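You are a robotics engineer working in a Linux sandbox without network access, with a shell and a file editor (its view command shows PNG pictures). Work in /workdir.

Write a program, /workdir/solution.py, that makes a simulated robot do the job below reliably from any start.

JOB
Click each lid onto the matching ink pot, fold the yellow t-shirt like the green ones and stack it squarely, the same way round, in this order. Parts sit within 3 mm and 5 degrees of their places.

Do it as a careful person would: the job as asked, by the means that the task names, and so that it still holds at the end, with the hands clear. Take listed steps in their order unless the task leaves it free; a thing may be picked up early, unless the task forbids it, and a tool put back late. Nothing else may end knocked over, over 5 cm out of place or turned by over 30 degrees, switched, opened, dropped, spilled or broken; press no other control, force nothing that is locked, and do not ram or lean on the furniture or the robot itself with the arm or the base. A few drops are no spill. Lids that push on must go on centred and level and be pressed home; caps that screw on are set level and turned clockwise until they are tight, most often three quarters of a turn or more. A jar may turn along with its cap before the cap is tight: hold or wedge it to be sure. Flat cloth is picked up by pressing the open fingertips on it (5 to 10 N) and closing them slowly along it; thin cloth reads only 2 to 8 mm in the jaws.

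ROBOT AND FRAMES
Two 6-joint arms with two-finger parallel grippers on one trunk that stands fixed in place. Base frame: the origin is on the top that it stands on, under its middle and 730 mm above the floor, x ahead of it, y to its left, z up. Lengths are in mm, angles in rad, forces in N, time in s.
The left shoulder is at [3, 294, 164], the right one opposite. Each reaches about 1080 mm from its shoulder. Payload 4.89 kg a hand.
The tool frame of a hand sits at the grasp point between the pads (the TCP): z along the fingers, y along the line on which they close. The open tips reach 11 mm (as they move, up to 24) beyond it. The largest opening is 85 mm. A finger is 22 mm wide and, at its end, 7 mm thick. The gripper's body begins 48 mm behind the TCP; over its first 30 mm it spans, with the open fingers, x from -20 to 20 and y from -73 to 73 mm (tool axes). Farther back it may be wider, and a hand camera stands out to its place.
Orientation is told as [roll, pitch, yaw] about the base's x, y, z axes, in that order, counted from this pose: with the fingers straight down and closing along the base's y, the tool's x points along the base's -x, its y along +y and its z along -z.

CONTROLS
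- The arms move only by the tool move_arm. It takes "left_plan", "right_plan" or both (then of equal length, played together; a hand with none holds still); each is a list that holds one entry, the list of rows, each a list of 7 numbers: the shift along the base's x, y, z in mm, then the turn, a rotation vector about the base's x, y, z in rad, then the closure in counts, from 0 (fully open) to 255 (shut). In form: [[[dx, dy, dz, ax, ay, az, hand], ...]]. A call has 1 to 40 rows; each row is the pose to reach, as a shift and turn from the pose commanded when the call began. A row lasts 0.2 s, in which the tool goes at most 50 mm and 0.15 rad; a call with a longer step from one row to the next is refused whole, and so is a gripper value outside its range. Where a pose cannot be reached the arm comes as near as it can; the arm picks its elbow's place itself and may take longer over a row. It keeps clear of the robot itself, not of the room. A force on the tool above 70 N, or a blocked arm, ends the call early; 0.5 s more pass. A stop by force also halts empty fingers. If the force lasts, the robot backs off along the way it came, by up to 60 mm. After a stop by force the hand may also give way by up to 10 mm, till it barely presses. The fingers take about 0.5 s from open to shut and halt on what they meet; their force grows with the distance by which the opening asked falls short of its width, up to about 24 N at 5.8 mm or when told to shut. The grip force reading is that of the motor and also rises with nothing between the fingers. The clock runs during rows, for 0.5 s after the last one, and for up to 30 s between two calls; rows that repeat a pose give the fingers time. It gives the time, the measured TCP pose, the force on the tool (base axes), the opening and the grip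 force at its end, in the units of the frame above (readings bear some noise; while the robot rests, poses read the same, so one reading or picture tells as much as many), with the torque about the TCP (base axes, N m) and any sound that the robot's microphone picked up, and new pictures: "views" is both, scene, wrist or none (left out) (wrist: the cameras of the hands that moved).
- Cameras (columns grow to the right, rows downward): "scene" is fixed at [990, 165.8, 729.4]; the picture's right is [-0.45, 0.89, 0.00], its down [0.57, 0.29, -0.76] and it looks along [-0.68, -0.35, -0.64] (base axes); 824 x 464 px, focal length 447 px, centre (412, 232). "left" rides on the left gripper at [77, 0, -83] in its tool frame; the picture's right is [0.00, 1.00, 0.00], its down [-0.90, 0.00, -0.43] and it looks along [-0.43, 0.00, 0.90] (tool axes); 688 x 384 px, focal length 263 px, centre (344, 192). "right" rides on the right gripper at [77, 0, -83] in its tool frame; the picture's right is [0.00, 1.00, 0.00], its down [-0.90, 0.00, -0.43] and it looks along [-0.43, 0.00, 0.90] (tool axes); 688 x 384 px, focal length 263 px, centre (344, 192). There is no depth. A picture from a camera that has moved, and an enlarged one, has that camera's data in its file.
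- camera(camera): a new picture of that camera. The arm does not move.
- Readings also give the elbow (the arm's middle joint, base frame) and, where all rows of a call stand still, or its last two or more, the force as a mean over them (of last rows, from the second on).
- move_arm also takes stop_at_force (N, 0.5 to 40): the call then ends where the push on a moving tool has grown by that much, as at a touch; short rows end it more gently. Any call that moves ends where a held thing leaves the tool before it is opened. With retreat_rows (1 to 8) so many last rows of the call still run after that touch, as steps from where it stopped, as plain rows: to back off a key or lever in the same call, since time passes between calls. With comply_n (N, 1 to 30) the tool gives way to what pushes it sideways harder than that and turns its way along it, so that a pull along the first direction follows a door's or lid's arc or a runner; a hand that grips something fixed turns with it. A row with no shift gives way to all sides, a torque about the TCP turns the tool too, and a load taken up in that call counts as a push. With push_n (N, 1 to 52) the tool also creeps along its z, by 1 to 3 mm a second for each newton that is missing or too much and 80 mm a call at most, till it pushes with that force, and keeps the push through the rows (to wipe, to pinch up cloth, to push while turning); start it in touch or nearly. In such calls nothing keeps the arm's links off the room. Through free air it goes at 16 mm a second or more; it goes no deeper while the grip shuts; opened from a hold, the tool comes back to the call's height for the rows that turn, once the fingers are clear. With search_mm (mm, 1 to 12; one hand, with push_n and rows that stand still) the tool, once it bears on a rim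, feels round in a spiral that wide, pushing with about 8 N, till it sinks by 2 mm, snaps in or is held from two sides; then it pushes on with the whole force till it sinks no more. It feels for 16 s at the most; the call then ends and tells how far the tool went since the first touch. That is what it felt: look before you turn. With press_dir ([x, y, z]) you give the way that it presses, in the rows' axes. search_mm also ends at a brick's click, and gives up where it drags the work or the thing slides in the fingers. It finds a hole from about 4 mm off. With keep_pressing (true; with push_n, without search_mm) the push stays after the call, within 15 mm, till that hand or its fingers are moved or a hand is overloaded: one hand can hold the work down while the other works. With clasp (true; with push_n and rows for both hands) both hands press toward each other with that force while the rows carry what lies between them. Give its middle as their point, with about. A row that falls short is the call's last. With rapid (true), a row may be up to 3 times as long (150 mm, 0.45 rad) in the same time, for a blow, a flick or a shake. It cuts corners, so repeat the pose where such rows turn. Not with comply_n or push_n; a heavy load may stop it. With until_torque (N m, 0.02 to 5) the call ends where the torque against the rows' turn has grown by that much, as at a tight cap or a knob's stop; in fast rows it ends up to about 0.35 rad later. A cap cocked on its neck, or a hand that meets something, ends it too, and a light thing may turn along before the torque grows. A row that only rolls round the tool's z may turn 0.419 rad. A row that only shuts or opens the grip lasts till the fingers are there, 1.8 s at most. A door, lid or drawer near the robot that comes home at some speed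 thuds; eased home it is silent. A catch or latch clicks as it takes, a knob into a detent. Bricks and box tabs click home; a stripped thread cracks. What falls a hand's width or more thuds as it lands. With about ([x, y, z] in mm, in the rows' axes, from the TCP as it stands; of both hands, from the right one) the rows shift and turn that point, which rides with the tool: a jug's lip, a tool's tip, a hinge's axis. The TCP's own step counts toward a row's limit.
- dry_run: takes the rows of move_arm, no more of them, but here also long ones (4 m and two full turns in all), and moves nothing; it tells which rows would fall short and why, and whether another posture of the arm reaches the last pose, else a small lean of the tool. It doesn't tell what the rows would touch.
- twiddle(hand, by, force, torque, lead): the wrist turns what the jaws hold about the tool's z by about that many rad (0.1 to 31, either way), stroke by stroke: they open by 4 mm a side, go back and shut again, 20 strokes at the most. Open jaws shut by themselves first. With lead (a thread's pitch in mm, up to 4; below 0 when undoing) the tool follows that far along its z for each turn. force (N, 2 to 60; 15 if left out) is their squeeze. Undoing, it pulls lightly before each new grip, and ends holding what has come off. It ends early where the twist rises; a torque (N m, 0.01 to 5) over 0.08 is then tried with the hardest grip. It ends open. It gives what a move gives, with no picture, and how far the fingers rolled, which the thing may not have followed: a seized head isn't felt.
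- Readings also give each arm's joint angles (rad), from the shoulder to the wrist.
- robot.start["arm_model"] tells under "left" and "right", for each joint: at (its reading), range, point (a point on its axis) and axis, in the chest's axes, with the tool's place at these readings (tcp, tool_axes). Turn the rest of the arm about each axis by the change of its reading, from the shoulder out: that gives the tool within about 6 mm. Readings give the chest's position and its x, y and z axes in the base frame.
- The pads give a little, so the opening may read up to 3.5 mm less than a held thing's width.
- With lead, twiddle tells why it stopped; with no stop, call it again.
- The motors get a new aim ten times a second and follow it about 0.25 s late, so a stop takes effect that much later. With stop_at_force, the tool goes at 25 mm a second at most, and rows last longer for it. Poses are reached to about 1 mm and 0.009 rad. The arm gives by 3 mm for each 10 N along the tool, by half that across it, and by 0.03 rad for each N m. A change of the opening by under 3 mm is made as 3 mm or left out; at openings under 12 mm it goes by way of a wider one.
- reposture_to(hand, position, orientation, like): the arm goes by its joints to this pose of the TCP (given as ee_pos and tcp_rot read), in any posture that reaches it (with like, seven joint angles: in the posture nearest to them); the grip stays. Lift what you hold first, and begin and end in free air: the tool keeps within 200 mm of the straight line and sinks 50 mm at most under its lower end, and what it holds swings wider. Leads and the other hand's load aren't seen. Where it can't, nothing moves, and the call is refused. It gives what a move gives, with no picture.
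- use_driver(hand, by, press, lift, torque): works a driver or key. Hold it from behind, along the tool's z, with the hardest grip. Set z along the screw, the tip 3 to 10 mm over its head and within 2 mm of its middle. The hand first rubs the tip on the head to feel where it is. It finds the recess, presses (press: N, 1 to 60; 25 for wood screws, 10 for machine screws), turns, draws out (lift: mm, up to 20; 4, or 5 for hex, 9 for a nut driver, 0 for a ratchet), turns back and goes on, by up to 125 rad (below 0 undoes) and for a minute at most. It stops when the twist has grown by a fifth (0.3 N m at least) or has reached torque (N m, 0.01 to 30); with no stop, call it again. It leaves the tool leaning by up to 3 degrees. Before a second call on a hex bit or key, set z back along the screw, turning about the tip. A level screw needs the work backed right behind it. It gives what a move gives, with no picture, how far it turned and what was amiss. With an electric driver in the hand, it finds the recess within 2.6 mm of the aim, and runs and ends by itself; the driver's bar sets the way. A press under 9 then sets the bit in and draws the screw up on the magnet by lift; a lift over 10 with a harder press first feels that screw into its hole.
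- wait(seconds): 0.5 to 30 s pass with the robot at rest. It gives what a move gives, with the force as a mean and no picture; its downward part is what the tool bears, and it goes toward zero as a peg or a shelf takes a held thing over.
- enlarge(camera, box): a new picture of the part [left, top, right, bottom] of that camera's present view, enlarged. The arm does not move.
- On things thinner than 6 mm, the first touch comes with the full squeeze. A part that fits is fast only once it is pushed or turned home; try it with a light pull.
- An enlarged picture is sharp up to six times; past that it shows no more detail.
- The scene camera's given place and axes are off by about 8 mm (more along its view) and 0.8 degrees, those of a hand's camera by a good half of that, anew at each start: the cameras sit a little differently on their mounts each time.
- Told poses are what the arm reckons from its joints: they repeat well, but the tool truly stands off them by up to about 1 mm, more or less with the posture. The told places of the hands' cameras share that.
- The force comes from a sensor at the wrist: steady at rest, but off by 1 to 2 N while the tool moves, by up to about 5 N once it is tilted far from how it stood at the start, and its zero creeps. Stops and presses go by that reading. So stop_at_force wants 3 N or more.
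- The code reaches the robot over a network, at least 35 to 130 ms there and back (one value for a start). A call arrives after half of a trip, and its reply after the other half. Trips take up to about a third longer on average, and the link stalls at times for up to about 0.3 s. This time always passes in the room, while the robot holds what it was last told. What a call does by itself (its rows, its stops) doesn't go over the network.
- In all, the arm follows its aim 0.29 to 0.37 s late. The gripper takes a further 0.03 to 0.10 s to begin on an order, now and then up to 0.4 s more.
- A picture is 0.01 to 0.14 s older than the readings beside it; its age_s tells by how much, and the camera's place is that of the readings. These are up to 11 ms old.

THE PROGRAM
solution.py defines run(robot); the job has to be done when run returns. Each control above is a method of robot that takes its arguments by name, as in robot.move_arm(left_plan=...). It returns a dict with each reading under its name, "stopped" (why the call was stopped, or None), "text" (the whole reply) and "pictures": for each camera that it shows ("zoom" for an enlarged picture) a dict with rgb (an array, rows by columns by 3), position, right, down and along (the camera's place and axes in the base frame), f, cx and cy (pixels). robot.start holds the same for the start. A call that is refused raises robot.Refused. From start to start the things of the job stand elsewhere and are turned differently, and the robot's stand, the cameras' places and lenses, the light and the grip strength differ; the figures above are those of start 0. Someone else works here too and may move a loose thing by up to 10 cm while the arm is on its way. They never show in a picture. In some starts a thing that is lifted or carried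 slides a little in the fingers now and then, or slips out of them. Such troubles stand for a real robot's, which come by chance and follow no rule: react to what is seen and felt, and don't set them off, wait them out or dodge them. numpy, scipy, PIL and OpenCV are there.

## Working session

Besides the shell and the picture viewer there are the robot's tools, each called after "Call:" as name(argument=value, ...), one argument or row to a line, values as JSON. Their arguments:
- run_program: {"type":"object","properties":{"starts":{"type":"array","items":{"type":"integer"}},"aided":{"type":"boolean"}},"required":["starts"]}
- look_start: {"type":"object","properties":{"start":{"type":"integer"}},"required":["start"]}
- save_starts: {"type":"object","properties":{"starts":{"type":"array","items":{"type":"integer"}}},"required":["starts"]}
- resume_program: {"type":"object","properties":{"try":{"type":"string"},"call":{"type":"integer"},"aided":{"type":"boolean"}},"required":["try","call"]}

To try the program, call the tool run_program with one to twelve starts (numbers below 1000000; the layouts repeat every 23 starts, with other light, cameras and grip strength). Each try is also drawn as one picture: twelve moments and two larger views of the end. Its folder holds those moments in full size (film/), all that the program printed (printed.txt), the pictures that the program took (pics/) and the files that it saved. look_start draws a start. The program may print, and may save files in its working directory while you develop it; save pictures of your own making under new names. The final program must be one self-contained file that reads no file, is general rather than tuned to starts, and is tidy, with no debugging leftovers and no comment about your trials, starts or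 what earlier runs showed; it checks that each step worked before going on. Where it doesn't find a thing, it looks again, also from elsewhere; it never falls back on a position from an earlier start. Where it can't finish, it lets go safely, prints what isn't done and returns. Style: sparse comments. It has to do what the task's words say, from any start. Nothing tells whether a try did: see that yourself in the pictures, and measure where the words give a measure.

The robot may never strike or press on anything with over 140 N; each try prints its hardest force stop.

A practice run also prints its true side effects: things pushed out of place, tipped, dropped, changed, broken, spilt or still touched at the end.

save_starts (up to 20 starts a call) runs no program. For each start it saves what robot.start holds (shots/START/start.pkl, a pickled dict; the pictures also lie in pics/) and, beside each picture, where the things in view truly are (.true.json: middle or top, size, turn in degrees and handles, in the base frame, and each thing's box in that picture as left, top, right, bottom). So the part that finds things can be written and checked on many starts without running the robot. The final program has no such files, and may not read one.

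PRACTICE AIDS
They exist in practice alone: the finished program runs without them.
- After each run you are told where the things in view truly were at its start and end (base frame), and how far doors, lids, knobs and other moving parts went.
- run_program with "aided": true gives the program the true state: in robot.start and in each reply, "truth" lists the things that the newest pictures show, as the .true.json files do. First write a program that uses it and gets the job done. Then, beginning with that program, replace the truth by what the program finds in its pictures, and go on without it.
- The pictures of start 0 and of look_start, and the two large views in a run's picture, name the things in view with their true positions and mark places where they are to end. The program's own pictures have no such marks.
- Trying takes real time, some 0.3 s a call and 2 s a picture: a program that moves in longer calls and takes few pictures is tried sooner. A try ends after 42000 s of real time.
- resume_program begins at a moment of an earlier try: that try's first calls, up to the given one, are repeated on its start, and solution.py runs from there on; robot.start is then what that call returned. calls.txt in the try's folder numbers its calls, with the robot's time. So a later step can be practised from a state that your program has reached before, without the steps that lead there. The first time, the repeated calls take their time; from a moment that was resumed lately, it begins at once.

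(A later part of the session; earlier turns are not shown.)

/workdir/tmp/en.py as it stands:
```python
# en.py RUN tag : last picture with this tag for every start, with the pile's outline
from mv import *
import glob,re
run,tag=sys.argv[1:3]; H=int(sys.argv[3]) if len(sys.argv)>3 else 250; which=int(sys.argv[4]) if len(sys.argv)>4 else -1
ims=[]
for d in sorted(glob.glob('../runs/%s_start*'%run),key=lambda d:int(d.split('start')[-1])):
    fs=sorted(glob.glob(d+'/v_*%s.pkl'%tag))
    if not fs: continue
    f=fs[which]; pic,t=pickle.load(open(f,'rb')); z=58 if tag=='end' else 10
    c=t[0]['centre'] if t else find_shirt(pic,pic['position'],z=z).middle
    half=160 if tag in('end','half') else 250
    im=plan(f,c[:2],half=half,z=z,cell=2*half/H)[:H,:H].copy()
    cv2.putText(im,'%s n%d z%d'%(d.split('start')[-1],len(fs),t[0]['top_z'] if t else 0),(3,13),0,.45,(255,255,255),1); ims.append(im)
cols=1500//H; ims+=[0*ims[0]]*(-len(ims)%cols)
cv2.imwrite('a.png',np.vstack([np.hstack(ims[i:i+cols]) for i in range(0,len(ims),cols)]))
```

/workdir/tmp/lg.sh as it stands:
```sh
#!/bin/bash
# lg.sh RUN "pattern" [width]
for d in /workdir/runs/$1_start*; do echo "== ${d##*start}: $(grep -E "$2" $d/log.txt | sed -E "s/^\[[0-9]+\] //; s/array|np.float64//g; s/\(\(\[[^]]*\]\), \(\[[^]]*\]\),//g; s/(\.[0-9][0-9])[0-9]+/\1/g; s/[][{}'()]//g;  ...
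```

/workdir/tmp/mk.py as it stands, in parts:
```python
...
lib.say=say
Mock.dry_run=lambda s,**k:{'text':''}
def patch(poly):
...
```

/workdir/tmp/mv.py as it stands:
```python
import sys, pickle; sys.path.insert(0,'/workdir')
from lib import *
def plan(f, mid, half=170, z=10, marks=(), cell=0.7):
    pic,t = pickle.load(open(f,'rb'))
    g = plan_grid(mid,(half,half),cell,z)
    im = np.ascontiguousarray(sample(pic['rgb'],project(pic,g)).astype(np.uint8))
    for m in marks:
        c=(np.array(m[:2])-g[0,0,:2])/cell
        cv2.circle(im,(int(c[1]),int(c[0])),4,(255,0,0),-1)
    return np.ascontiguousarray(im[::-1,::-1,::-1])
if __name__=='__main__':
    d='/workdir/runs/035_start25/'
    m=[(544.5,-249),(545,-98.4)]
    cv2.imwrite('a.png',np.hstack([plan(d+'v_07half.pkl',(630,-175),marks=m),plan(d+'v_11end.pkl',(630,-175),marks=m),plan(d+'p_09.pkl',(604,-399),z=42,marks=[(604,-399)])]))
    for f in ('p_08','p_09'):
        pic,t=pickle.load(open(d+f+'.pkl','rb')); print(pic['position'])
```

```bash
cd /workdir/tmp; grep -n "stop_at_force" pl.py mock.py | head; sed -i 's/^Mock.dry_run=/_mv=Mock.move_arm\nMock.move_arm=lambda s,stop_at_force=None,**k:_mv(s,**k)\nMock.dry_run=/' mk.py; (timeout 570 python mk.py "[2,4,5,6,9]" > m1.txt 2>&1 &) ; timeout 570 python mk.py "[1,3,15,16]" > m2.txt 2>&1; sleep 5; cat m1.txt m2.txt | grep -v "^==" | cut -c1-420
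```

```text
mock.py:14:            rows = np.array(plan[0]); rows = rows[:max(1, int(0.72 * len(rows)))] if 'stop_at_force' in o else rows; s.now['stopped'] = 'force' if 'stop_at_force' in o else None; p0 = np.array(s.now[h + '_ee_pos']); r0 = tool(*s.now[h + '_tcp_rot'][::-1])
  t25 fetch 0.8 cuffs 7.2 span 447 T [ 684. -165.] draw 245 1.9 lie [ 627. -156.] 173.0 sides 1.2 2.8 inf half 2.1 moves 6.0 [  0.   0. -10. 200.] 4.2 [[0.3, 0.6, 0.0], [0.0, 0.0, 1.0]] 3.8 [[-0.6, -0.85, 0.5], [0.0, 0.0, 1.0]] mis 8.284846247416501 t57 sim165
  t20 fetch 0.2 cuffs 7.9 span 447 T [ 740. -180.] draw 245 2.9 lie [ 685. -175.] -180.0 sides 0.9 2.1 inf half 2.3 moves 7.9 [-120.   -8.  -17.  239.] 2.6 [[0.3, 0.6, 0.5], [0.0, 0.0, 1.0]] 2.5 [[-0.3, -0.6, 0.5], [0.0, 0.0, 1.0]] mis 7.8412419146700785 t66 sim193
  t29 fetch 0.1 cuffs 6.2 span 447 T [530.  22.] draw 244 7.7 lie [497. -20.] 180.0 0.4 -> [568.  50.] sides 0.7 0.3 inf half 4.8 moves 2.9 [  0.   0. -99.  99.] 1.3 [[0.3, 0.3, 1.0], [0.0, 0.0, 0.5]] 1.1 [[-0.3, -0.3, 1.0], [0.0, 0.0, 0.5]] mis 6.2330878103298035 t50 sim170
  t19 fetch 0.2 cuffs 8.6 span 447 T [ 756. -197.] draw 245 2.9 lie [ 701. -192.] -180.0 sides 0.9 2.0 inf half 2.3 moves 7.7 [-30.  -4. -27. 218.] 3.9 [[0.6, 0.85, 0.5], [0.0, 0.0, 1.0]] 3.8 [[-0.6, -0.85, 0.5], [0.0, 0.0, 1.0]] mis 8.522544631021747 t59 sim192
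  t21 fetch 0.2 cuffs 9.5 span 447 T [ 749. -195.] draw 245 2.9 lie [ 694. -190.] -180.0 sides 1.2 2.4 inf half 2.3 moves 8.9 [-120.   -0.   -0.  200.] 3.9 [[0.6, 0.85, 0.5], [0.0, 0.0, 1.0]] 3.8 [[-0.6, -0.85, 0.5], [0.0, 0.0, 1.0]] mis 5.980854935340441 t68 sim195
  t49 fetch 1.2 cuffs 10.4 span 447 T [ 634. -188.] draw 245 11.1 lie [ 619. -176.] -180.0 sides 1.8 3.4 inf half 4.0 moves 9.1 [-89.  11.  24. 199.] 4.1 [[0.6, 0.85, 0.5], [0.0, 0.0, 1.0]] 3.8 [[-0.6, -0.85, 0.5], [0.0, 0.0, 1.0]] mis 8.522544631021747 t111 sim193
  t91 fetch 2.4 cuffs 17.1 span 447 T [ 551. -212.] draw 244 4.4 lie [ 496. -196.] 166.0 sides 2.2 3.8 inf half 7.9 moves 4.5 [  0.   0.  -7. 200.] 2.7 [[0.6, 0.6, 0.5], [0.0, 0.0, 1.0]] 2.5 [[-0.6, -0.6, 0.5], [0.0, 0.0, 1.0]] mis 8.196754763677392 t113 sim163
  t55 fetch 0.2 cuffs 7.0 span 447 T [484.  83.] draw 244 6.3 lie [448.  49.] -180.0 0.4 -> [505. 108.] sides 1.2 0.1 inf half 5.5 moves 2.4 [  0.   0. -43.  42.] 1.4 [[0.3, 0.3, 1.0], [0.0, 0.0, 0.5]] 1.1 [[-0.3, -0.3, 1.0], [0.0, 0.0, 0.5]] mis 8.276317988200875 t78 sim173
  t29 fetch 0.1 cuffs 4.4 span 447 T [527. 100.] draw 243 4.7 lie [495.  66.] -180.0 sides 0.9 0.6 inf half 7.3 moves 4.0 [  0.   0. -47.  37.] 2.8 [[0.3, 0.3, 1.0], [0.0, 0.0, 0.0]] 2.6 [[-0.3, -0.3, 1.0], [0.0, 0.0, 0.0]] mis 8.447376961821819 t52 sim161
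```

Call:
run_program(
  starts=[115,118,119,120,123,124,127,128,130,131,135,136],
  aided=true,
)

```text
start 115: the program ran to its end; ended at 609 s after 273 calls; force stops 0; side effects: none; picture: runs/038_start115/film.png
truly, at the start (base frame, mm): ink pot strip middle [421.0, 100.0, 21.0], turned 91.0 degrees; green pot lid middle [356.0, 183.0, 11.0], turned 91.0 degrees; blue pot lid middle [542.0, 163.0, 11.0], turned 146.0 degrees; red pot lid middle [255.0, 172.0, 9.0], turned 127.0 degrees; purple pot lid middle [482.0, 186.0, 11.0], turned 91.0 degrees; black pot lid middle [419.0, 184.0, 11.0], turned 91.0 degrees; yellow t-shirt middle [176.0, -604.0, 33.0], its own corners (two of the hem, then the upper outer ends) [[132.0, -580.0, 1.0], [196.0, -594.0, 1.0], [263.0, -602.0, 1.0], [106.0, -630.0, 1.0]], the middle of its top edge [219.0, -609.0, 40.0], 18% lying open; folded green t-shirt middle [463.0, -613.0, 31.0], turned 87.0 degrees; folded green t-shirt middle [464.0, -613.0, 10.0], turned 84.0 degrees; inking mat middle [420.0, 142.0, 3.0], turned 91.0 degrees
truly, at the end (base frame, mm): ink pot strip middle [421.0, 102.0, 21.0], turned 91.0 degrees; green pot lid middle [525.0, 104.0, 33.0], turned 93.0 degrees; blue pot lid middle [473.0, 103.0, 33.0], turned 117.0 degrees; red pot lid middle [421.0, 102.0, 33.0], turned 134.0 degrees; purple pot lid middle [369.0, 101.0, 33.0], turned 92.0 degrees; black pot lid middle [317.0, 99.0, 33.0], turned 92.0 degrees; yellow t-shirt middle [479.0, -604.0, 52.0], its own corners (two of the hem, then the upper outer ends) [[349.0, -645.0, 55.0], [379.0, -542.0, 55.0], [431.0, -614.0, 56.0], [443.0, -590.0, 53.0]], the middle of its top edge [392.0, -626.0, 49.0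], 31% lying open; folded green t-shirt middle [466.0, -607.0, 31.0], turned 92.0 degrees; folded green t-shirt middle [467.0, -605.0, 10.0], turned 90.0 degrees
Done.

start 118: the program ran to its end; ended at 733 s after 313 calls; force stops 0; side effects: none; picture: runs/038_start118/film.png
truly, at the start (base frame, mm): ink pot strip middle [255.0, 85.0, 21.0], turned -92.0 degrees; green pot lid middle [324.0, 193.0, 11.0], turned -7.0 degrees; blue pot lid middle [394.0, 186.0, 11.0], turned -46.0 degrees; red pot lid middle [262.0, 172.0, 11.0], turned -152.0 degrees; purple pot lid middle [448.0, 97.0, 11.0], turned 8.0 degrees; black pot lid middle [528.0, 94.0, 11.0], turned 163.0 degrees; yellow t-shirt middle [169.0, -639.0, 33.0], its own corners (two of the hem, then the upper outer ends) [[120.0, -630.0, 1.0], [185.0, -624.0, 1.0], [251.0, -610.0, 1.0], [110.0, -686.0, 1.0]], the middle of its top edge [211.0, -630.0, 39.0], 18% lying open; folded green t-shirt middle [481.0, -642.0, 31.0], turned 92.0 degrees; folded green t-shirt middle [482.0, -646.0, 10.0], turned 89.0 degrees; inking mat middle [412.0, 135.0, 3.0], turned 89.0 degrees
truly, at the end (base frame, mm): ink pot strip middle [258.0, 87.0, 21.0], turned -91.0 degrees; green pot lid middle [154.0, 88.0, 33.0], turned -13.0 degrees; blue pot lid middle [206.0, 87.0, 33.0], turned -48.0 degrees; red pot lid middle [258.0, 87.0, 33.0], turned -153.0 degrees; purple pot lid middle [310.0, 86.0, 33.0], turned 8.0 degrees; black pot lid middle [362.0, 85.0, 33.0], turned 163.0 degrees; yellow t-shirt middle [498.0, -629.0, 52.0], its own corners (two of the hem, then the upper outer ends) [[403.0, -714.0, 55.0], [393.0, -619.0, 50.0], [441.0, -642.0, 47.0], [450.0, -630.0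, 47.0]], the middle of its top edge [406.0, -658.0, 48.0], 30% lying open; folded green t-shirt middle [489.0, -633.0, 31.0], turned 96.0 degrees; folded green t-shirt middle [488.0, -636.0, 10.0], turned 93.0 degrees
Done.

start 119: the program ran to its end; ended at 644 s after 284 calls; force stops 1, the hardest at 79 N; side effects: fern pile was pushed out of place; picture: runs/038_start119/film.png
truly, at the start (base frame, mm): ink pot strip middle [607.0, 89.0, 21.0], turned 90.0 degrees; green pot lid middle [546.0, 150.0, 11.0], turned 177.0 degrees; blue pot lid middle [763.0, 192.0, 10.0], turned -157.0 degrees; red pot lid middle [488.0, 190.0, 11.0], turned 165.0 degrees; purple pot lid middle [662.0, 162.0, 11.0], turned -152.0 degrees; black pot lid middle [606.0, 173.0, 11.0], turned 90.0 degrees; yellow t-shirt middle [362.0, -603.0, 33.0], its own corners (two of the hem, then the upper outer ends) [[317.0, -581.0, 1.0], [382.0, -592.0, 1.0], [449.0, -597.0, 1.0], [293.0, -633.0, 1.0]], the middle of its top edge [406.0, -605.0, 39.0], 18% lying open; inking mat middle [607.0, 131.0, 3.0], turned 90.0 degrees; folded green t-shirt middle [671.0, -627.0, 31.0], turned 94.0 degrees; folded green t-shirt middle [670.0, -633.0, 10.0], turned 91.0 degrees
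truly, at the end (base frame, mm): ink pot strip middle [608.0, 89.0, 21.0], turned 90.0 degrees; green pot lid middle [712.0, 89.0, 33.0], turned 118.0 degrees; blue pot lid middle [660.0, 89.0, 33.0], turned -169.0 degrees; red pot lid middle [608.0, 89.0, 33.0], turned 166.0 degrees; purple pot lid middle [556.0, 89.0, 33.0], turned -152.0 degrees; black pot lid middle [504.0, 88.0, 33.0], turned 151.0 degrees; yellow t-shirt middle [502.0, -609.0, 52.0], its own corners (two of the hem, then the upper outer ends) [[400.0, -626.0, 49.0], [436.0, -542.0, 46.0], [464.0, -617.0, 52.0], [467.0, -571.0, 51.0]], the middle of its top edge [388.0, -600.0, 49.0], 30% lying open; folded green t-shirt middle [479.0, -595.0, 31.0], turned 92.0 degrees; folded green t-shirt middle [488.0, -592.0, 10.0], turned 88.0 degrees; fern tea towel middle [90.0, -640.0, 22.0], its own corners [[159.0, -547.0, 7.0], [17.0, -656.0, 5.0], [33.0, -635.0, 69.0], [200.0, -673.0, 1.0]], 22% lying open
Not done: the pile could not be moved

start 120: the program ran to its end; ended at 323 s after 220 calls; force stops 0; side effects: none; picture: runs/038_start120/film.png
truly, at the start (base frame, mm): ink pot strip middle [185.0, 65.0, 21.0], turned 101.0 degrees; green pot lid middle [116.0, 165.0, 11.0], turned 132.0 degrees; blue pot lid middle [282.0, 303.0, 11.0], turned -77.0 degrees; red pot lid middle [25.0, 129.0, 9.0], turned 70.0 degrees; purple pot lid middle [204.0, 292.0, 11.0], turned 81.0 degrees; black pot lid middle [162.0, 207.0, 11.0], turned 132.0 degrees; yellow t-shirt middle [544.0, -538.0, 33.0], its own corners (two of the hem, then the upper outer ends) [[512.0, -576.0, 1.0], [538.0, -516.0, 1.0], [558.0, -452.0, 1.0], [557.0, -612.0, 1.0]], the middle of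 its top edge [557.0, -496.0, 40.0], 18% lying open; folded green t-shirt middle [735.0, -295.0, 31.0], turned 135.0 degrees; folded green t-shirt middle [738.0, -296.0, 10.0], turned 132.0 degrees
truly, at the end (base frame, mm): ink pot strip middle [192.0, 63.0, 20.0], turned 102.0 degrees; green pot lid middle [295.0, 85.0, 30.0], turned 133.0 degrees; blue pot lid middle [244.0, 74.0, 31.0], turned -67.0 degrees; red pot lid middle [193.0, 63.0, 33.0], turned 64.0 degrees; purple pot lid middle [142.0, 52.0, 34.0], turned 150.0 degrees; black pot lid middle [91.0, 41.0, 36.0], turned 137.0 degrees; yellow t-shirt middle [544.0, -538.0, 33.0], its own corners (two of the hem, then the upper outer ends) [[512.0, -576.0, 1.0], [538.0, -516.0, 1.0], [558.0, -452.0, 1.0], [557.0, -612.0, 1.0]], the middle of its top edge [557.0, -496.0, 40.0], 18% lying open; inking mat middle [191.0, 176.0, 3.0], turned 132.0 degrees
Not done: the green lid has not clicked on; the pile of green shirts was not found

start 123: the program ran to its end; ended at 655 s after 305 calls; force stops 0; side effects: none; picture: runs/038_start123/film.png
truly, at the start (base frame, mm): ink pot strip middle [618.0, 74.0, 21.0], turned 94.0 degrees; green pot lid middle [551.0, 194.0, 10.0], turned -86.0 degrees; blue pot lid middle [731.0, 201.0, 11.0], turned 19.0 degrees; red pot lid middle [499.0, 133.0, 11.0], turned 46.0 degrees; purple pot lid middle [685.0, 139.0, 11.0], turned -173.0 degrees; black pot lid middle [612.0, 158.0, 11.0], turned 94.0 degrees; yellow t-shirt middle [408.0, -661.0, 33.0], its own corners (two of the hem, then the upper outer ends) [[362.0, -642.0, 1.0], [427.0, -649.0, 1.0], [494.0, -649.0, 1.0], [341.0, -695.0, 1.0]], the middle of its top edge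 [452.0, -661.0, 39.0], 19% lying open; inking mat middle [615.0, 116.0, 3.0], turned 94.0 degrees; folded green t-shirt middle [663.0, -575.0, 31.0], turned 92.0 degrees; folded green t-shirt middle [664.0, -580.0, 10.0], turned 90.0 degrees
truly, at the end (base frame, mm): ink pot strip middle [619.0, 71.0, 21.0], turned 94.0 degrees; green pot lid middle [723.0, 79.0, 33.0], turned -172.0 degrees; blue pot lid middle [671.0, 75.0, 33.0], turned -69.0 degrees; red pot lid middle [619.0, 71.0, 33.0], turned 50.0 degrees; purple pot lid middle [567.0, 68.0, 33.0], turned 132.0 degrees; black pot lid middle [515.0, 64.0, 33.0], turned 143.0 degrees; yellow t-shirt middle [674.0, -566.0, 54.0], its own corners (two of the hem, then the upper outer ends) [[559.0, -616.0, 50.0], [606.0, -519.0, 54.0], [630.0, -543.0, 47.0], [618.0, -556.0, 47.0]], the middle of its top edge [568.0, -567.0, 49.0], 30% lying open; folded green t-shirt middle [661.0, -572.0, 31.0], turned 94.0 degrees; folded green t-shirt middle [657.0, -575.0, 10.0], turned 91.0 degrees
Done.

start 124: the program ran to its end; ended at 600 s after 253 calls; force stops 0; side effects: none; picture: runs/038_start124/film.png
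truly, at the start (base frame, mm): ink pot strip middle [683.0, 73.0, 21.0], turned -82.0 degrees; green pot lid middle [756.0, 159.0, 11.0], turned 53.0 degrees; blue pot lid middle [761.0, 234.0, 9.0], turned 130.0 degrees; red pot lid middle [498.0, 161.0, 11.0], turned -51.0 degrees; purple pot lid middle [670.0, 220.0, 11.0], turned -82.0 degrees; black pot lid middle [623.0, 185.0, 11.0], turned 94.0 degrees; yellow t-shirt middle [355.0, -662.0, 33.0], its own corners (two of the hem, then the upper outer ends) [[306.0, -651.0, 1.0], [371.0, -647.0, 1.0], [437.0, -636.0, 1.0], [295.0, -707.0, 1.0]], the middle of its top edge [397.0, -654.0, 39.0], 18% lying open; inking mat middle [626.0, 143.0, 3.0], turned 94.0 degrees
truly, at the end (base frame, mm): ink pot strip middle [686.0, 74.0, 21.0], turned -81.0 degrees; green pot lid middle [583.0, 59.0, 33.0], turned 46.0 degrees; blue pot lid middle [634.0, 66.0, 33.0], turned 59.0 degrees; red pot lid middle [686.0, 74.0, 33.0], turned -62.0 degrees; purple pot lid middle [737.0, 82.0, 33.0], turned -89.0 degrees; black pot lid middle [789.0, 90.0, 33.0], turned -93.0 degrees; yellow t-shirt middle [688.0, -591.0, 55.0], its own corners (two of the hem, then the upper outer ends) [[585.0, -638.0, 50.0], [604.0, -493.0, 41.0], [651.0, -583.0, 52.0], [647.0, -554.0, 56.0]], the middle of its top edge [573.0, -605.0, 43.0], 29% lying open; folded green t-shirt middle [672.0, -591.0, 31.0], turned 95.0 degrees; folded green t-shirt middle [668.0, -595.0, 10.0], turned 93.0 degrees
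Done.

start 127: the program ran to its end; ended at 594 s after 263 calls; force stops 0; side effects: none; picture: runs/038_start127/film.png
truly, at the start (base frame, mm): ink pot strip middle [515.0, 108.0, 21.0], turned 90.0 degrees; green pot lid middle [450.0, 218.0, 11.0], turned -4.0 degrees; blue pot lid middle [671.0, 235.0, 8.0], turned 46.0 degrees; red pot lid middle [354.0, 183.0, 10.0], turned 52.0 degrees; purple pot lid middle [578.0, 192.0, 11.0], turned 90.0 degrees; black pot lid middle [508.0, 172.0, 11.0], turned -178.0 degrees; yellow t-shirt middle [248.0, -655.0, 33.0], its own corners (two of the hem, then the upper outer ends) [[202.0, -638.0, 1.0], [267.0, -643.0, 1.0], [334.0, -640.0, 1.0], [183.0, -691.0, 1.0]], the middle of its top edge [292.0, -653.0, 39.0], 18% lying open; inking mat middle [515.0, 150.0, 3.0], turned 90.0 degrees; folded green t-shirt middle [569.0, -590.0, 31.0], turned 93.0 degrees; folded green t-shirt middle [569.0, -594.0, 10.0], turned 91.0 degrees
truly, at the end (base frame, mm): ink pot strip middle [518.0, 108.0, 21.0], turned 90.0 degrees; green pot lid middle [622.0, 107.0, 33.0], turned -4.0 degrees; blue pot lid middle [570.0, 108.0, 33.0], turned 3.0 degrees; red pot lid middle [518.0, 108.0, 33.0], turned 47.0 degrees; purple pot lid middle [466.0, 108.0, 33.0], turned 90.0 degrees; black pot lid middle [414.0, 108.0, 33.0], turned 136.0 degrees; yellow t-shirt middle [584.0, -581.0, 53.0], its own corners (two of the hem, then the upper outer ends) [[489.0, -642.0, 49.0], [488.0, -535.0, 51.0], [556.0, -604.0, 54.0], [531.0, -570.0, 53.0]], the middle of its top edge [476.0, -605.0, 44.0], 29% lying open; folded green t-shirt middle [575.0, -582.0, 31.0], turned 97.0 degrees; folded green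 t-shirt middle [574.0, -589.0, 10.0], turned 95.0 degrees
Done.

start 128: the program ran to its end; ended at 714 s after 308 calls; force stops 0; side effects: none; picture: runs/038_start128/film.png
truly, at the start (base frame, mm): ink pot strip middle [527.0, 63.0, 21.0], turned 80.0 degrees; green pot lid middle [478.0, 179.0, 11.0], turned 126.0 degrees; blue pot lid middle [725.0, 151.0, 9.0], turned 110.0 degrees; red pot lid middle [410.0, 188.0, 11.0], turned -160.0 degrees; purple pot lid middle [644.0, 187.0, 11.0], turned -167.0 degrees; black pot lid middle [570.0, 181.0, 11.0], turned -73.0 degrees; yellow t-shirt middle [301.0, -618.0, 33.0], its own corners (two of the hem, then the upper outer ends) [[252.0, -607.0, 1.0], [317.0, -603.0, 1.0], [383.0, -591.0, 1.0], [241.0, -663.0, 1.0]], the middle of its top edge [343.0, -610.0, 40.0], 18% lying open; folded green t-shirt middle [610.0, -588.0, 31.0], turned 94.0 degrees; inking mat middle [560.0, 142.0, 3.0], turned 90.0 degrees
truly, at the end (base frame, mm): ink pot strip middle [530.0, 61.0, 20.0], turned 81.0 degrees; green pot lid middle [632.0, 44.0, 30.0], turned 70.0 degrees; blue pot lid middle [581.0, 52.0, 31.0], turned 100.0 degrees; red pot lid middle [530.0, 60.0, 33.0], turned -172.0 degrees; purple pot lid middle [478.0, 68.0, 34.0], turned -177.0 degrees; black pot lid middle [427.0, 76.0, 35.0], turned -83.0 degrees; yellow t-shirt middle [615.0, -587.0, 52.0], its own corners (two of the hem, then the upper outer ends) [[509.0, -654.0, 57.0], [506.0, -538.0, 52.0], [577.0, -611.0, 63.0], [574.0, -577.0, 50.0]], the middle of its top edge [524.0, -611.0, 50.0], 31% lying open; folded green t-shirt middle [609.0, -585.0, 31.0], turned 95.0 degrees; folded green t-shirt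 middle [605.0, -590.0, 10.0], turned 94.0 degrees
Done.

start 130: the program ran to its end; ended at 580 s after 267 calls; force stops 0; side effects: none; picture: runs/038_start130/film.png
truly, at the start (base frame, mm): ink pot strip middle [112.0, 166.0, 21.0], turned 147.0 degrees; green pot lid middle [27.0, 272.0, 11.0], turned 141.0 degrees; blue pot lid middle [205.0, 402.0, 11.0], turned 142.0 degrees; red pot lid middle [-32.0, 202.0, 9.0], turned 62.0 degrees; purple pot lid middle [212.0, 312.0, 11.0], turned 51.0 degrees; black pot lid middle [96.0, 303.0, 11.0], turned 131.0 degrees; yellow t-shirt middle [479.0, -420.0, 33.0], its own corners (two of the hem, then the upper outer ends) [[442.0, -453.0, 1.0], [477.0, -398.0, 1.0], [507.0, -338.0, 1.0], [480.0, -495.0, 1.0]], the middle of its top edge [498.0, -381.0, 39.0], 18% lying open; folded green t-shirt middle [684.0, -250.0, 31.0], turned 136.0 degrees; folded green t-shirt middle [687.0, -251.0, 10.0], turned 133.0 degrees
truly, at the end (base frame, mm): ink pot strip middle [114.0, 168.0, 21.0], turned 146.0 degrees; green pot lid middle [172.0, 255.0, 33.0], turned 158.0 degrees; blue pot lid middle [143.0, 212.0, 33.0], turned 108.0 degrees; red pot lid middle [114.0, 168.0, 33.0], turned 70.0 degrees; purple pot lid middle [85.0, 125.0, 33.0], turned 166.0 degrees; black pot lid middle [56.0, 82.0, 33.0], turned -98.0 degrees; yellow t-shirt middle [690.0, -237.0, 53.0], its own corners (two of the hem, then the upper outer ends) [[668.0, -361.0, 52.0], [599.0, -286.0, 52.0], [691.0, -267.0, 57.0], [652.0, -252.0, 52.0]], the middle of its top edge [627.0, -321.0, 48.0], 29% lying open; folded green t-shirt middle [682.0, -241.0, 31.0], turned 140.0 degrees; folded green t-shirt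 middle [685.0, -244.0, 10.0], turned 138.0 degrees
Done.

start 131: the program ran to its end; ended at 688 s after 331 calls; force stops 0; side effects: none; picture: runs/038_start131/film.png
truly, at the start (base frame, mm): ink pot strip middle [143.0, 140.0, 21.0], turned -44.0 degrees; green pot lid middle [111.0, 244.0, 11.0], turned 133.0 degrees; blue pot lid middle [283.0, 392.0, 9.0], turned -90.0 degrees; red pot lid middle [53.0, 160.0, 9.0], turned -131.0 degrees; purple pot lid middle [209.0, 375.0, 11.0], turned -48.0 degrees; black pot lid middle [296.0, 305.0, 11.0], turned 112.0 degrees; yellow t-shirt middle [550.0, -485.0, 33.0], its own corners (two of the hem, then the upper outer ends) [[514.0, -519.0, 1.0], [547.0, -463.0, 1.0], [575.0, -402.0, 1.0], [553.0, -560.0, 1.0]], the middle of its top edge [568.0, -446.0, 40.0], 18% lying open; folded green t-shirt middle [744.0, -221.0, 31.0], turned 142.0 degrees; folded green t-shirt middle [750.0, -226.0, 10.0], turned 139.0 degrees; inking mat middle [185.0, 257.0, 3.0], turned 133.0 degrees
truly, at the end (base frame, mm): ink pot strip middle [146.0, 139.0, 21.0], turned -43.0 degrees; green pot lid middle [76.0, 63.0, 33.0], turned -76.0 degrees; blue pot lid middle [111.0, 101.0, 33.0], turned -123.0 degrees; red pot lid middle [146.0, 139.0, 33.0], turned -129.0 degrees; purple pot lid middle [181.0, 178.0, 33.0], turned -3.0 degrees; black pot lid middle [216.0, 216.0, 33.0], turned 160.0 degrees; yellow t-shirt middle [747.0, -210.0, 52.0], its own corners (two of the hem, then the upper outer ends) [[757.0, -341.0, 49.0], [676.0, -277.0, 53.0], [731.0, -256.0, 57.0], [708.0, -261.0, 50.0]], the middle of its top edge [685.0, -287.0, 57.0], 30% lying open; folded green t-shirt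 middle [742.0, -212.0, 31.0], turned 146.0 degrees; folded green t-shirt middle [748.0, -216.0, 10.0], turned 144.0 degrees
Done.

start 135: the program ran to its end; ended at 688 s after 278 calls; force stops 0; side effects: none; picture: runs/038_start135/film.png
truly, at the start (base frame, mm): ink pot strip middle [368.0, 100.0, 21.0], turned -78.0 degrees; green pot lid middle [415.0, 198.0, 11.0], turned 77.0 degrees; blue pot lid middle [532.0, 72.0, 11.0], turned -92.0 degrees; red pot lid middle [354.0, 212.0, 11.0], turned 77.0 degrees; purple pot lid middle [538.0, 169.0, 11.0], turned 77.0 degrees; black pot lid middle [592.0, 151.0, 11.0], turned -76.0 degrees; yellow t-shirt middle [197.0, -632.0, 33.0], its own corners (two of the hem, then the upper outer ends) [[157.0, -602.0, 1.0], [218.0, -625.0, 1.0], [283.0, -642.0, 1.0], [124.0, -648.0, 1.0]], the middle of its top edge [239.0, -642.0, 40.0], 19% lying open; inking mat middle [467.0, 143.0, 3.0], turned 77.0 degrees; folded green t-shirt middle [513.0, -621.0, 31.0], turned 87.0 degrees; folded green t-shirt middle [515.0, -621.0, 10.0], turned 85.0 degrees
truly, at the end (base frame, mm): ink pot strip middle [370.0, 100.0, 21.0], turned -82.0 degrees; green pot lid middle [267.0, 86.0, 33.0], turned 73.0 degrees; blue pot lid middle [318.0, 93.0, 33.0], turned -99.0 degrees; red pot lid middle [370.0, 100.0, 33.0], turned 70.0 degrees; purple pot lid middle [421.0, 107.0, 33.0], turned 70.0 degrees; black pot lid middle [473.0, 114.0, 33.0], turned -84.0 degrees; yellow t-shirt middle [535.0, -608.0, 52.0], its own corners (two of the hem, then the upper outer ends) [[412.0, -714.0, 38.0], [442.0, -544.0, 53.0], [479.0, -572.0, 47.0], [513.0, -594.0, 48.0]], the middle of its top edge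 [432.0, -623.0, 49.0], 31% lying open; folded green t-shirt middle [520.0, -614.0, 31.0], turned 92.0 degrees; folded green t-shirt middle [521.0, -614.0, 10.0], turned 90.0 degrees
Done.

start 136: the program ran to its end; ended at 257 s after 147 calls; force stops 0; side effects: none; picture: runs/038_start136/film.png
truly, at the start (base frame, mm): ink pot strip middle [577.0, 72.0, 21.0], turned -107.0 degrees; green pot lid middle [454.0, 165.0, 10.0], turned 73.0 degrees; blue pot lid middle [766.0, 206.0, 11.0], turned 75.0 degrees; red pot lid middle [493.0, 220.0, 11.0], turned 93.0 degrees; purple pot lid middle [681.0, 169.0, 11.0], turned -56.0 degrees; black pot lid middle [614.0, 186.0, 11.0], turned 91.0 degrees; yellow t-shirt middle [360.0, -625.0, 33.0], its own corners (two of the hem, then the upper outer ends) [[310.0, -618.0, 1.0], [375.0, -609.0, 1.0], [440.0, -592.0, 1.0], [304.0, -675.0, 1.0]], the middle of its top edge [402.0, -614.0, 40.0], 19% lying open; inking mat middle [614.0, 144.0, 3.0], turned 91.0 degrees; folded green t-shirt middle [670.0, -615.0, 31.0], turned 88.0 degrees; folded green t-shirt middle [672.0, -616.0, 10.0], turned 86.0 degrees
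truly, at the end (base frame, mm): ink pot strip middle [580.0, 72.0, 21.0], turned -105.0 degrees; green pot lid middle [479.0, 99.0, 33.0], turned 70.0 degrees; blue pot lid middle [529.0, 86.0, 33.0], turned 41.0 degrees; red pot lid middle [580.0, 72.0, 33.0], turned 166.0 degrees; purple pot lid middle [630.0, 58.0, 33.0], turned -58.0 degrees; black pot lid middle [680.0, 45.0, 33.0], turned 87.0 degrees; yellow t-shirt middle [360.0, -625.0, 33.0], its own corners (two of the hem, then the upper outer ends) [[310.0, -618.0, 1.0], [375.0, -609.0, 1.0], [440.0, -592.0, 1.0], [304.0, -675.0, 1.0]], the middle of its top edge [402.0, -614.0, 40.0], 19% lying open; inking mat middle [615.0, 144.0, 3.0], turned 91.0 degrees
Not done: the pile of green shirts was not found
```

```bash
cd /workdir/tmp; python sm.py 038; ./lg.sh 038 "misfit|truth laid|collar" 420 | sed -E 's/\.0//g; s/top ([0-9]+) [^;]*;/top \1;/g'; ./lg.sh 038 "\] pile" 300 | grep -E "120|136"; tail -12 ../runs/038_start119/log.txt | cut -c1-400
```

```text
115 (304) B- 2.8 B- 3.9/3.9 spa447 dra260 2.0/3.6 B.99:126/5 for162 2.5/2.8 B.99:11/3 3.6/3.1 3.6/2.5 bul4 st440x189 2.8/3.6 bu230x198 sh13,220 7.3/6.4 bu222x193 M14 5.6/6.7 bu215x202 M21 5.9/6.7 bu220x206 M27 6.4/6.4 bu226x209 M33 sh-13,-219 bu226x208 (4110)
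118 (332) B- 3.6 B- 8.5/7.5 STOP: spa444 dra237 3.2/2.9 B.94:33/3 dra40 3.2/2.3 B.98:26/20 dra109 for76 2.9/2.9 B.97:27/6 dra64 3.2/3.2 B.99:19/4 for65 2.9/3.2 B.0:22/5 2.9/2.9 2.9/2.9 bul22 2.9 bul9 st426x177 3.2/4.0 bu221x188 sh-7,200 7.5/7.2 bu229x196 M19 6.4/7.5 bu222x207 M25 8.1/7.5 bu214x211 M25 6.8/7.5 bu208x211 M28 sh7,-199 bu210x210 (4556)
119 (368) B- 3.6 B- 8.0/4.1 spa446 dra260 3.2/2.7 B.0:10/7 4.4/3.2 3.2/3.6 bul3 st435x187 3.2/3.6 bu210x193 sh-120,-10 sh-20,239 8.3/6.5 bu236x200 M25 7.1/6.8 bu222x194 M29 0.0/7.1 bu216x196 M41 0.0/6.8 bu214x198 M59 sh-12,-209 sh139,-8 <run_path>.Unfinished: the pile could not be moved (3323)
120 (475) <run_path>.Unfinished: the pile of green shirts was not found (500)
123 (365) B- 3.9 B- 7.5/6.3 STOP: spa445 dra260 3.6/2.4 B.97:19/4 3.3 3.6 3.3/2.7 bul4 st430x193 3.6/2.7 bu221x199 sh-150,-6 sh-7,180 7.2/6.3 bu226x203 M29 3.9/7.2 bu225x205 M22 6.9/6.0 bu220x203 M24 8.1/6.0 bu219x206 M29 sh7,-179 sh152,6 bu217x206 (3672)
124 (351) B- 3.7 B- 5.9/4.0 spa447 dra260 2.8/2.8 B.96:16/4 4.0/2.8 3.1/3.1 bul5 st428x179 7.8/2.5 bu214x192 sh-150,-10 sh-12,180 8.1/7.1 bu232x193 M13 5.3/7.1 bu221x193 M12 sh12,-179 sh149,10 bu226x193 (3048)
127 (358) B- 3.2 B- 8.5/8.5 spa446 dra260 3.6/4.0 B.97:120/7 for165 3.2/2.9 B.99:18/4 4.0/3.6 3.2/2.3 bul3 st435x186 4.4/4.4 bu220x193 sh-8,160 8.1/7.5 bu228x195 M17 8.5/7.2 bu216x195 M19 sh8,-159 bu222x199 (3058)
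128 (362) B- 4.0 B- 8.0/8.0 spa447 dra254 4.0/2.7 B.95:140/2 for164 3.6/2.7 B.97:25/9 dra83 3.6/3.1 B.0:14/5 4.0/3.1 4.0/3.1 bul1 st438x183 3.6/2.1 bu221x197 sh-120,-9 sh-12,160 8.0/7.1 bu229x197 M16 6.1/8.4 bu221x202 M21 5.2/7.1 bu214x205 M24 6.1/7.6 bu216x206 M29 sh12,-160 sh120,9 bu217x206 (4117)
130 (411) B- 4.3 B- 6.1/5.8 STOP: spa439 dra257 2.9/2.5 B.0:13/3 for76 2.5/2.5 B.99:14/5 4.0/2.9 2.5/3.2 bul2 st435x186 3.6/3.2 bu216x191 sh-43,42 7.2/6.8 bu217x200 M20 6.8/6.5 bu214x200 M17 sh44,-42 bu214x200 (2932)
131 (480) B- 3.1 B- 6.2/4.3 spa446 dra260 3.5/2.3 B.89:10/6 4.3/2.7 3.5/3.1 bul4 st434x182 2.3/3.5 bu216x183 sh-126,98 8.6/6.2 bu216x201 M18 8.2/6.2 bu215x201 M23 7.0/6.6 bu213x204 M26 7.4/7.0 bu207x204 M25 sh126,-98 bu210x205 (3908)
135 (318) B- 3.7 B- 4.0/5.3 spa446 dra246 4.3/3.1 B.98:12/4 3.1/3.1 2.5/0.0 1.9/1.6 bul20 2.5 bul7 st439x198 1.6/0.0 st439x199 2.5/2.5 bu222x207 sh7,180 6.5/6.5 bu230x206 M28 6.5/6.8 bu218x206 M26 7.1/7.1 bu224x210 M22 sh-7,-180 bu223x208 (3912)
136 (351) <run_path>.Unfinished: the pile of green shirts was not found (392)
== 115: truth laid corners 90, -86, -103, -87, -97, 104, 95, 116 neck -14.7 -95.2 top 80;collar 0.22;misfit -6.9 -10.5 -0.9 -4.4 1.6 0.4 4.7 3.5 11.4 7.1 3 -18 -14;truth laid corners 117, -73, -94, -106, -89, 101, 102, 109 neck -8.4 -91.6 top 76;collar 0.25;misfit -1.9 -5.4 13.5 10. -4. -11.6 -0.7 -8.4 24.3 5
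== 118: truth laid corners 119, -92, -82, -91, -85, 100, 94, 113 neck 2.9 -107. top 76;collar 0.26;misfit 11.5 -7.3 18.8 0.1 -13.1 -7.9 3. 8.2 16.9 4.3 3 3 -12;truth laid corners 99, 108, 124, -90, -102, -85, -88, 99 neck -4.2 -105.1 top 75;collar 0.23;misfit 2.2 -11.7 20.7 6.8 -10.8 -12. 2.1 1. 29.1 0.5 5 -6 -
== 119: truth laid corners 52, 131, 89, -81, -106, -103, -115, 98 neck -7.1 -102. top 75;collar 0.24;misfit 15.1 12. -9.4 -12.4 1.9 -24.7 4.5 -22.1 -6.4 -24.4 10 -15 -18;truth laid corners 102, -52, -100, -86, -114, 110, 55, 143 neck -3.2 -83.4 top 75;collar 0.22;misfit 18.6 12.2 -11.9 -18.3 15.3 -24.8 20.8 -19.3
== 120: 
== 123: truth laid corners 87, 115, 77, -108, -113, -92, -91, 106 neck -18.3 -107.7 top 72;collar 0.25;misfit -16.6 -5.6 -1. 10. 4. 3.7 -5.8 -6.1 34. 7.6 11 -21 -12;truth laid corners 86, 120, 107, -87, -95, -99, -92, 97 neck 1.7 -105. top 72;collar 0.24;misfit -4.5 -10. 14.3 8.8 -3.3 -4.8 1.7 0.1 26.3 10.4 4 1
== 124: truth laid corners 85, 113, 64, -105, -101, -93, -95, 105 neck -13.8 -104.2 top 77;collar 0.26;misfit -2.9 -3.3 5.2 4.8 -4.8 2.9 -4.5 3.2 15.4 12.2 4 -13 -14;truth laid corners 79, 123, 91, -83, -92, -98, -97, 100 neck -4. -100.5 top 76;collar 0.23;misfit 2.5 -7.8 10.7 0.4 -0.2 -3.7 8.8 5.2 14. 7. 3 -4 -1
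== 127: truth laid corners 85, 111, 89, -101, -96, -95, -87, 107 neck -10.3 -106.4 top 74;collar 0.22;misfit 0.4 -11.3 11.6 -0.1 -10.5 -5.5 -0.4 4.5 20.2 5.3 4 -6 -12;truth laid corners 90, 109, 97, -94, -106, -79, -79, 112 neck -11.5 -100.5 top 73;collar 0.25;misfit -2.7 -5.9 8.1 4.9 2.1 -4.9 5. -2. 22.6 -3.2 7 
== 128: truth laid corners 85, 112, 86, -104, -95, -97, -99, 95 neck -12.8 -103.1 top 77;collar 0.26;misfit -2.1 -12.7 9.2 -1.4 -12.7 -7.9 -3.5 1.3 18.4 8.3 4 -11 -14;truth laid corners 88, 114, 96, -93, -102, -81, -93, 102 neck -11.3 -96. top 72;collar 0.26;misfit -3.2 -11.8 12.3 3.7 -3.8 -7. 4.1 0.9 24.2 -0.4 5
== 130: truth laid corners 90, 109, 98, -80, -106, -81, -95, 106 neck -8.2 -96.3 top 73;collar 0.18;misfit -6.5 -11.4 7.2 2.2 2.7 -7.4 7.3 -2.8 23.5 -10. 5 -14 -14;truth laid corners 93, 102, 89, -100, -108, -93, -90, 108 neck -9.6 -96.3 top 74;collar 0.22;misfit -16.3 -7.3 -3. 6. 8.4 -4.8 -0. -13.2 19.9 -13.
== 131: truth laid corners 88, 95, 94, -109, -99, -102, -81, 105 neck -0.9 -114.8 top 78;collar 0.22;misfit -10.9 -6.4 3.5 7.9 5.6 -8. 1.5 -12.2 20.6 -10.2 4 -4 0;truth laid corners 92, 94, 102, -102, -110, -92, -90, 104 neck -2.5 -107.2 top 76;collar 0.22;misfit -16.1 -4.4 -1.9 9.8 8.5 -5.9 -2.4 -16.8 26.7 -
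== 135: truth laid corners 83, -95, -113, -80, -98, 101, 98, 112 neck -15.6 -102.5 top 86;collar 0.23;misfit -11.8 -9.6 8.1 10.3 -3.1 2.3 -5.1 0.4 33.2 9.4 7 -24 -22;truth laid corners 96, -81, -97, -106, -91, 105, 91, 124 neck -2.2 -91. top 86;collar 0.23;misfit -6.9 -12.9 12.5 6.5 2.9 -3.4 8.6 2.3 30.2 3.3 
== 136: 
== 120: pile None 735.0, -295.0, 45.0, 738.0, -296.0, 42.0;pile None ;pile None 735.0, -295.0, 45.0;pile None ;
== 136: pile 682.7, -642.1, 360.0, 234, 236, 0.0 670.0, -615.0, -2.0, 672.0, -616.0, -4.0;pile 691.3, -644.8, 358.3, 253, 240, 0.0 670.0, -615.0, -2.0, 672.0, -616.0, -4.0;pile 628.7, -615.1, 90.0, 182, 150, 62.0 ;pile None 670.0, -615.0, -2.0, 672.0, -616.0, -4.0;pile 668.7, -550.6, 357.2, 210, 90, 4.0 ;pi
  File "solution.py", line 2200, in put_away
    self.return_pile(misfit is not None)
    ~~~~~~~~~~~~~~~~^^^^^^^^^^^^^^^^^^^^
  File "solution.py", line 2138, in return_pile
    self.shove(((self.home - pile.lie.neck) @ axis) * axis)
    ~~~~~~~~~~^^^^^^^^^^^^^^^^^^^^^^^^^^^^^^^^^^^^^^^^^^^^^
  File "solution.py", line 2090, in shove
    raise Unfinished("the pile could not be moved")
<run_path>.Unfinished: the pile could not be moved

[3322] truth home corners [[101.0, -59.0], [-98.0, -96.0], [-121.0, 94.0], [48.0, 140.0]] neck [ -1.8 -91.1] top 72.0 [([479.0, -595.0], 2.0), ([488.0, -592.0], -2.0)]
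[3323] end t=644
```

```bash
cd /workdir/tmp; python en.py 038 end 250 0 && cp a.png b.png && python en.py 038 end 250 -1 && python - <<'E'
import cv2,numpy as np
a=cv2.imread('a.png');b=cv2.imread('b.png');cv2.imwrite('a.png',np.vstack([b[:250],a[:250],b[250:],a[250:]]))
E
```

```text
(no output)
```

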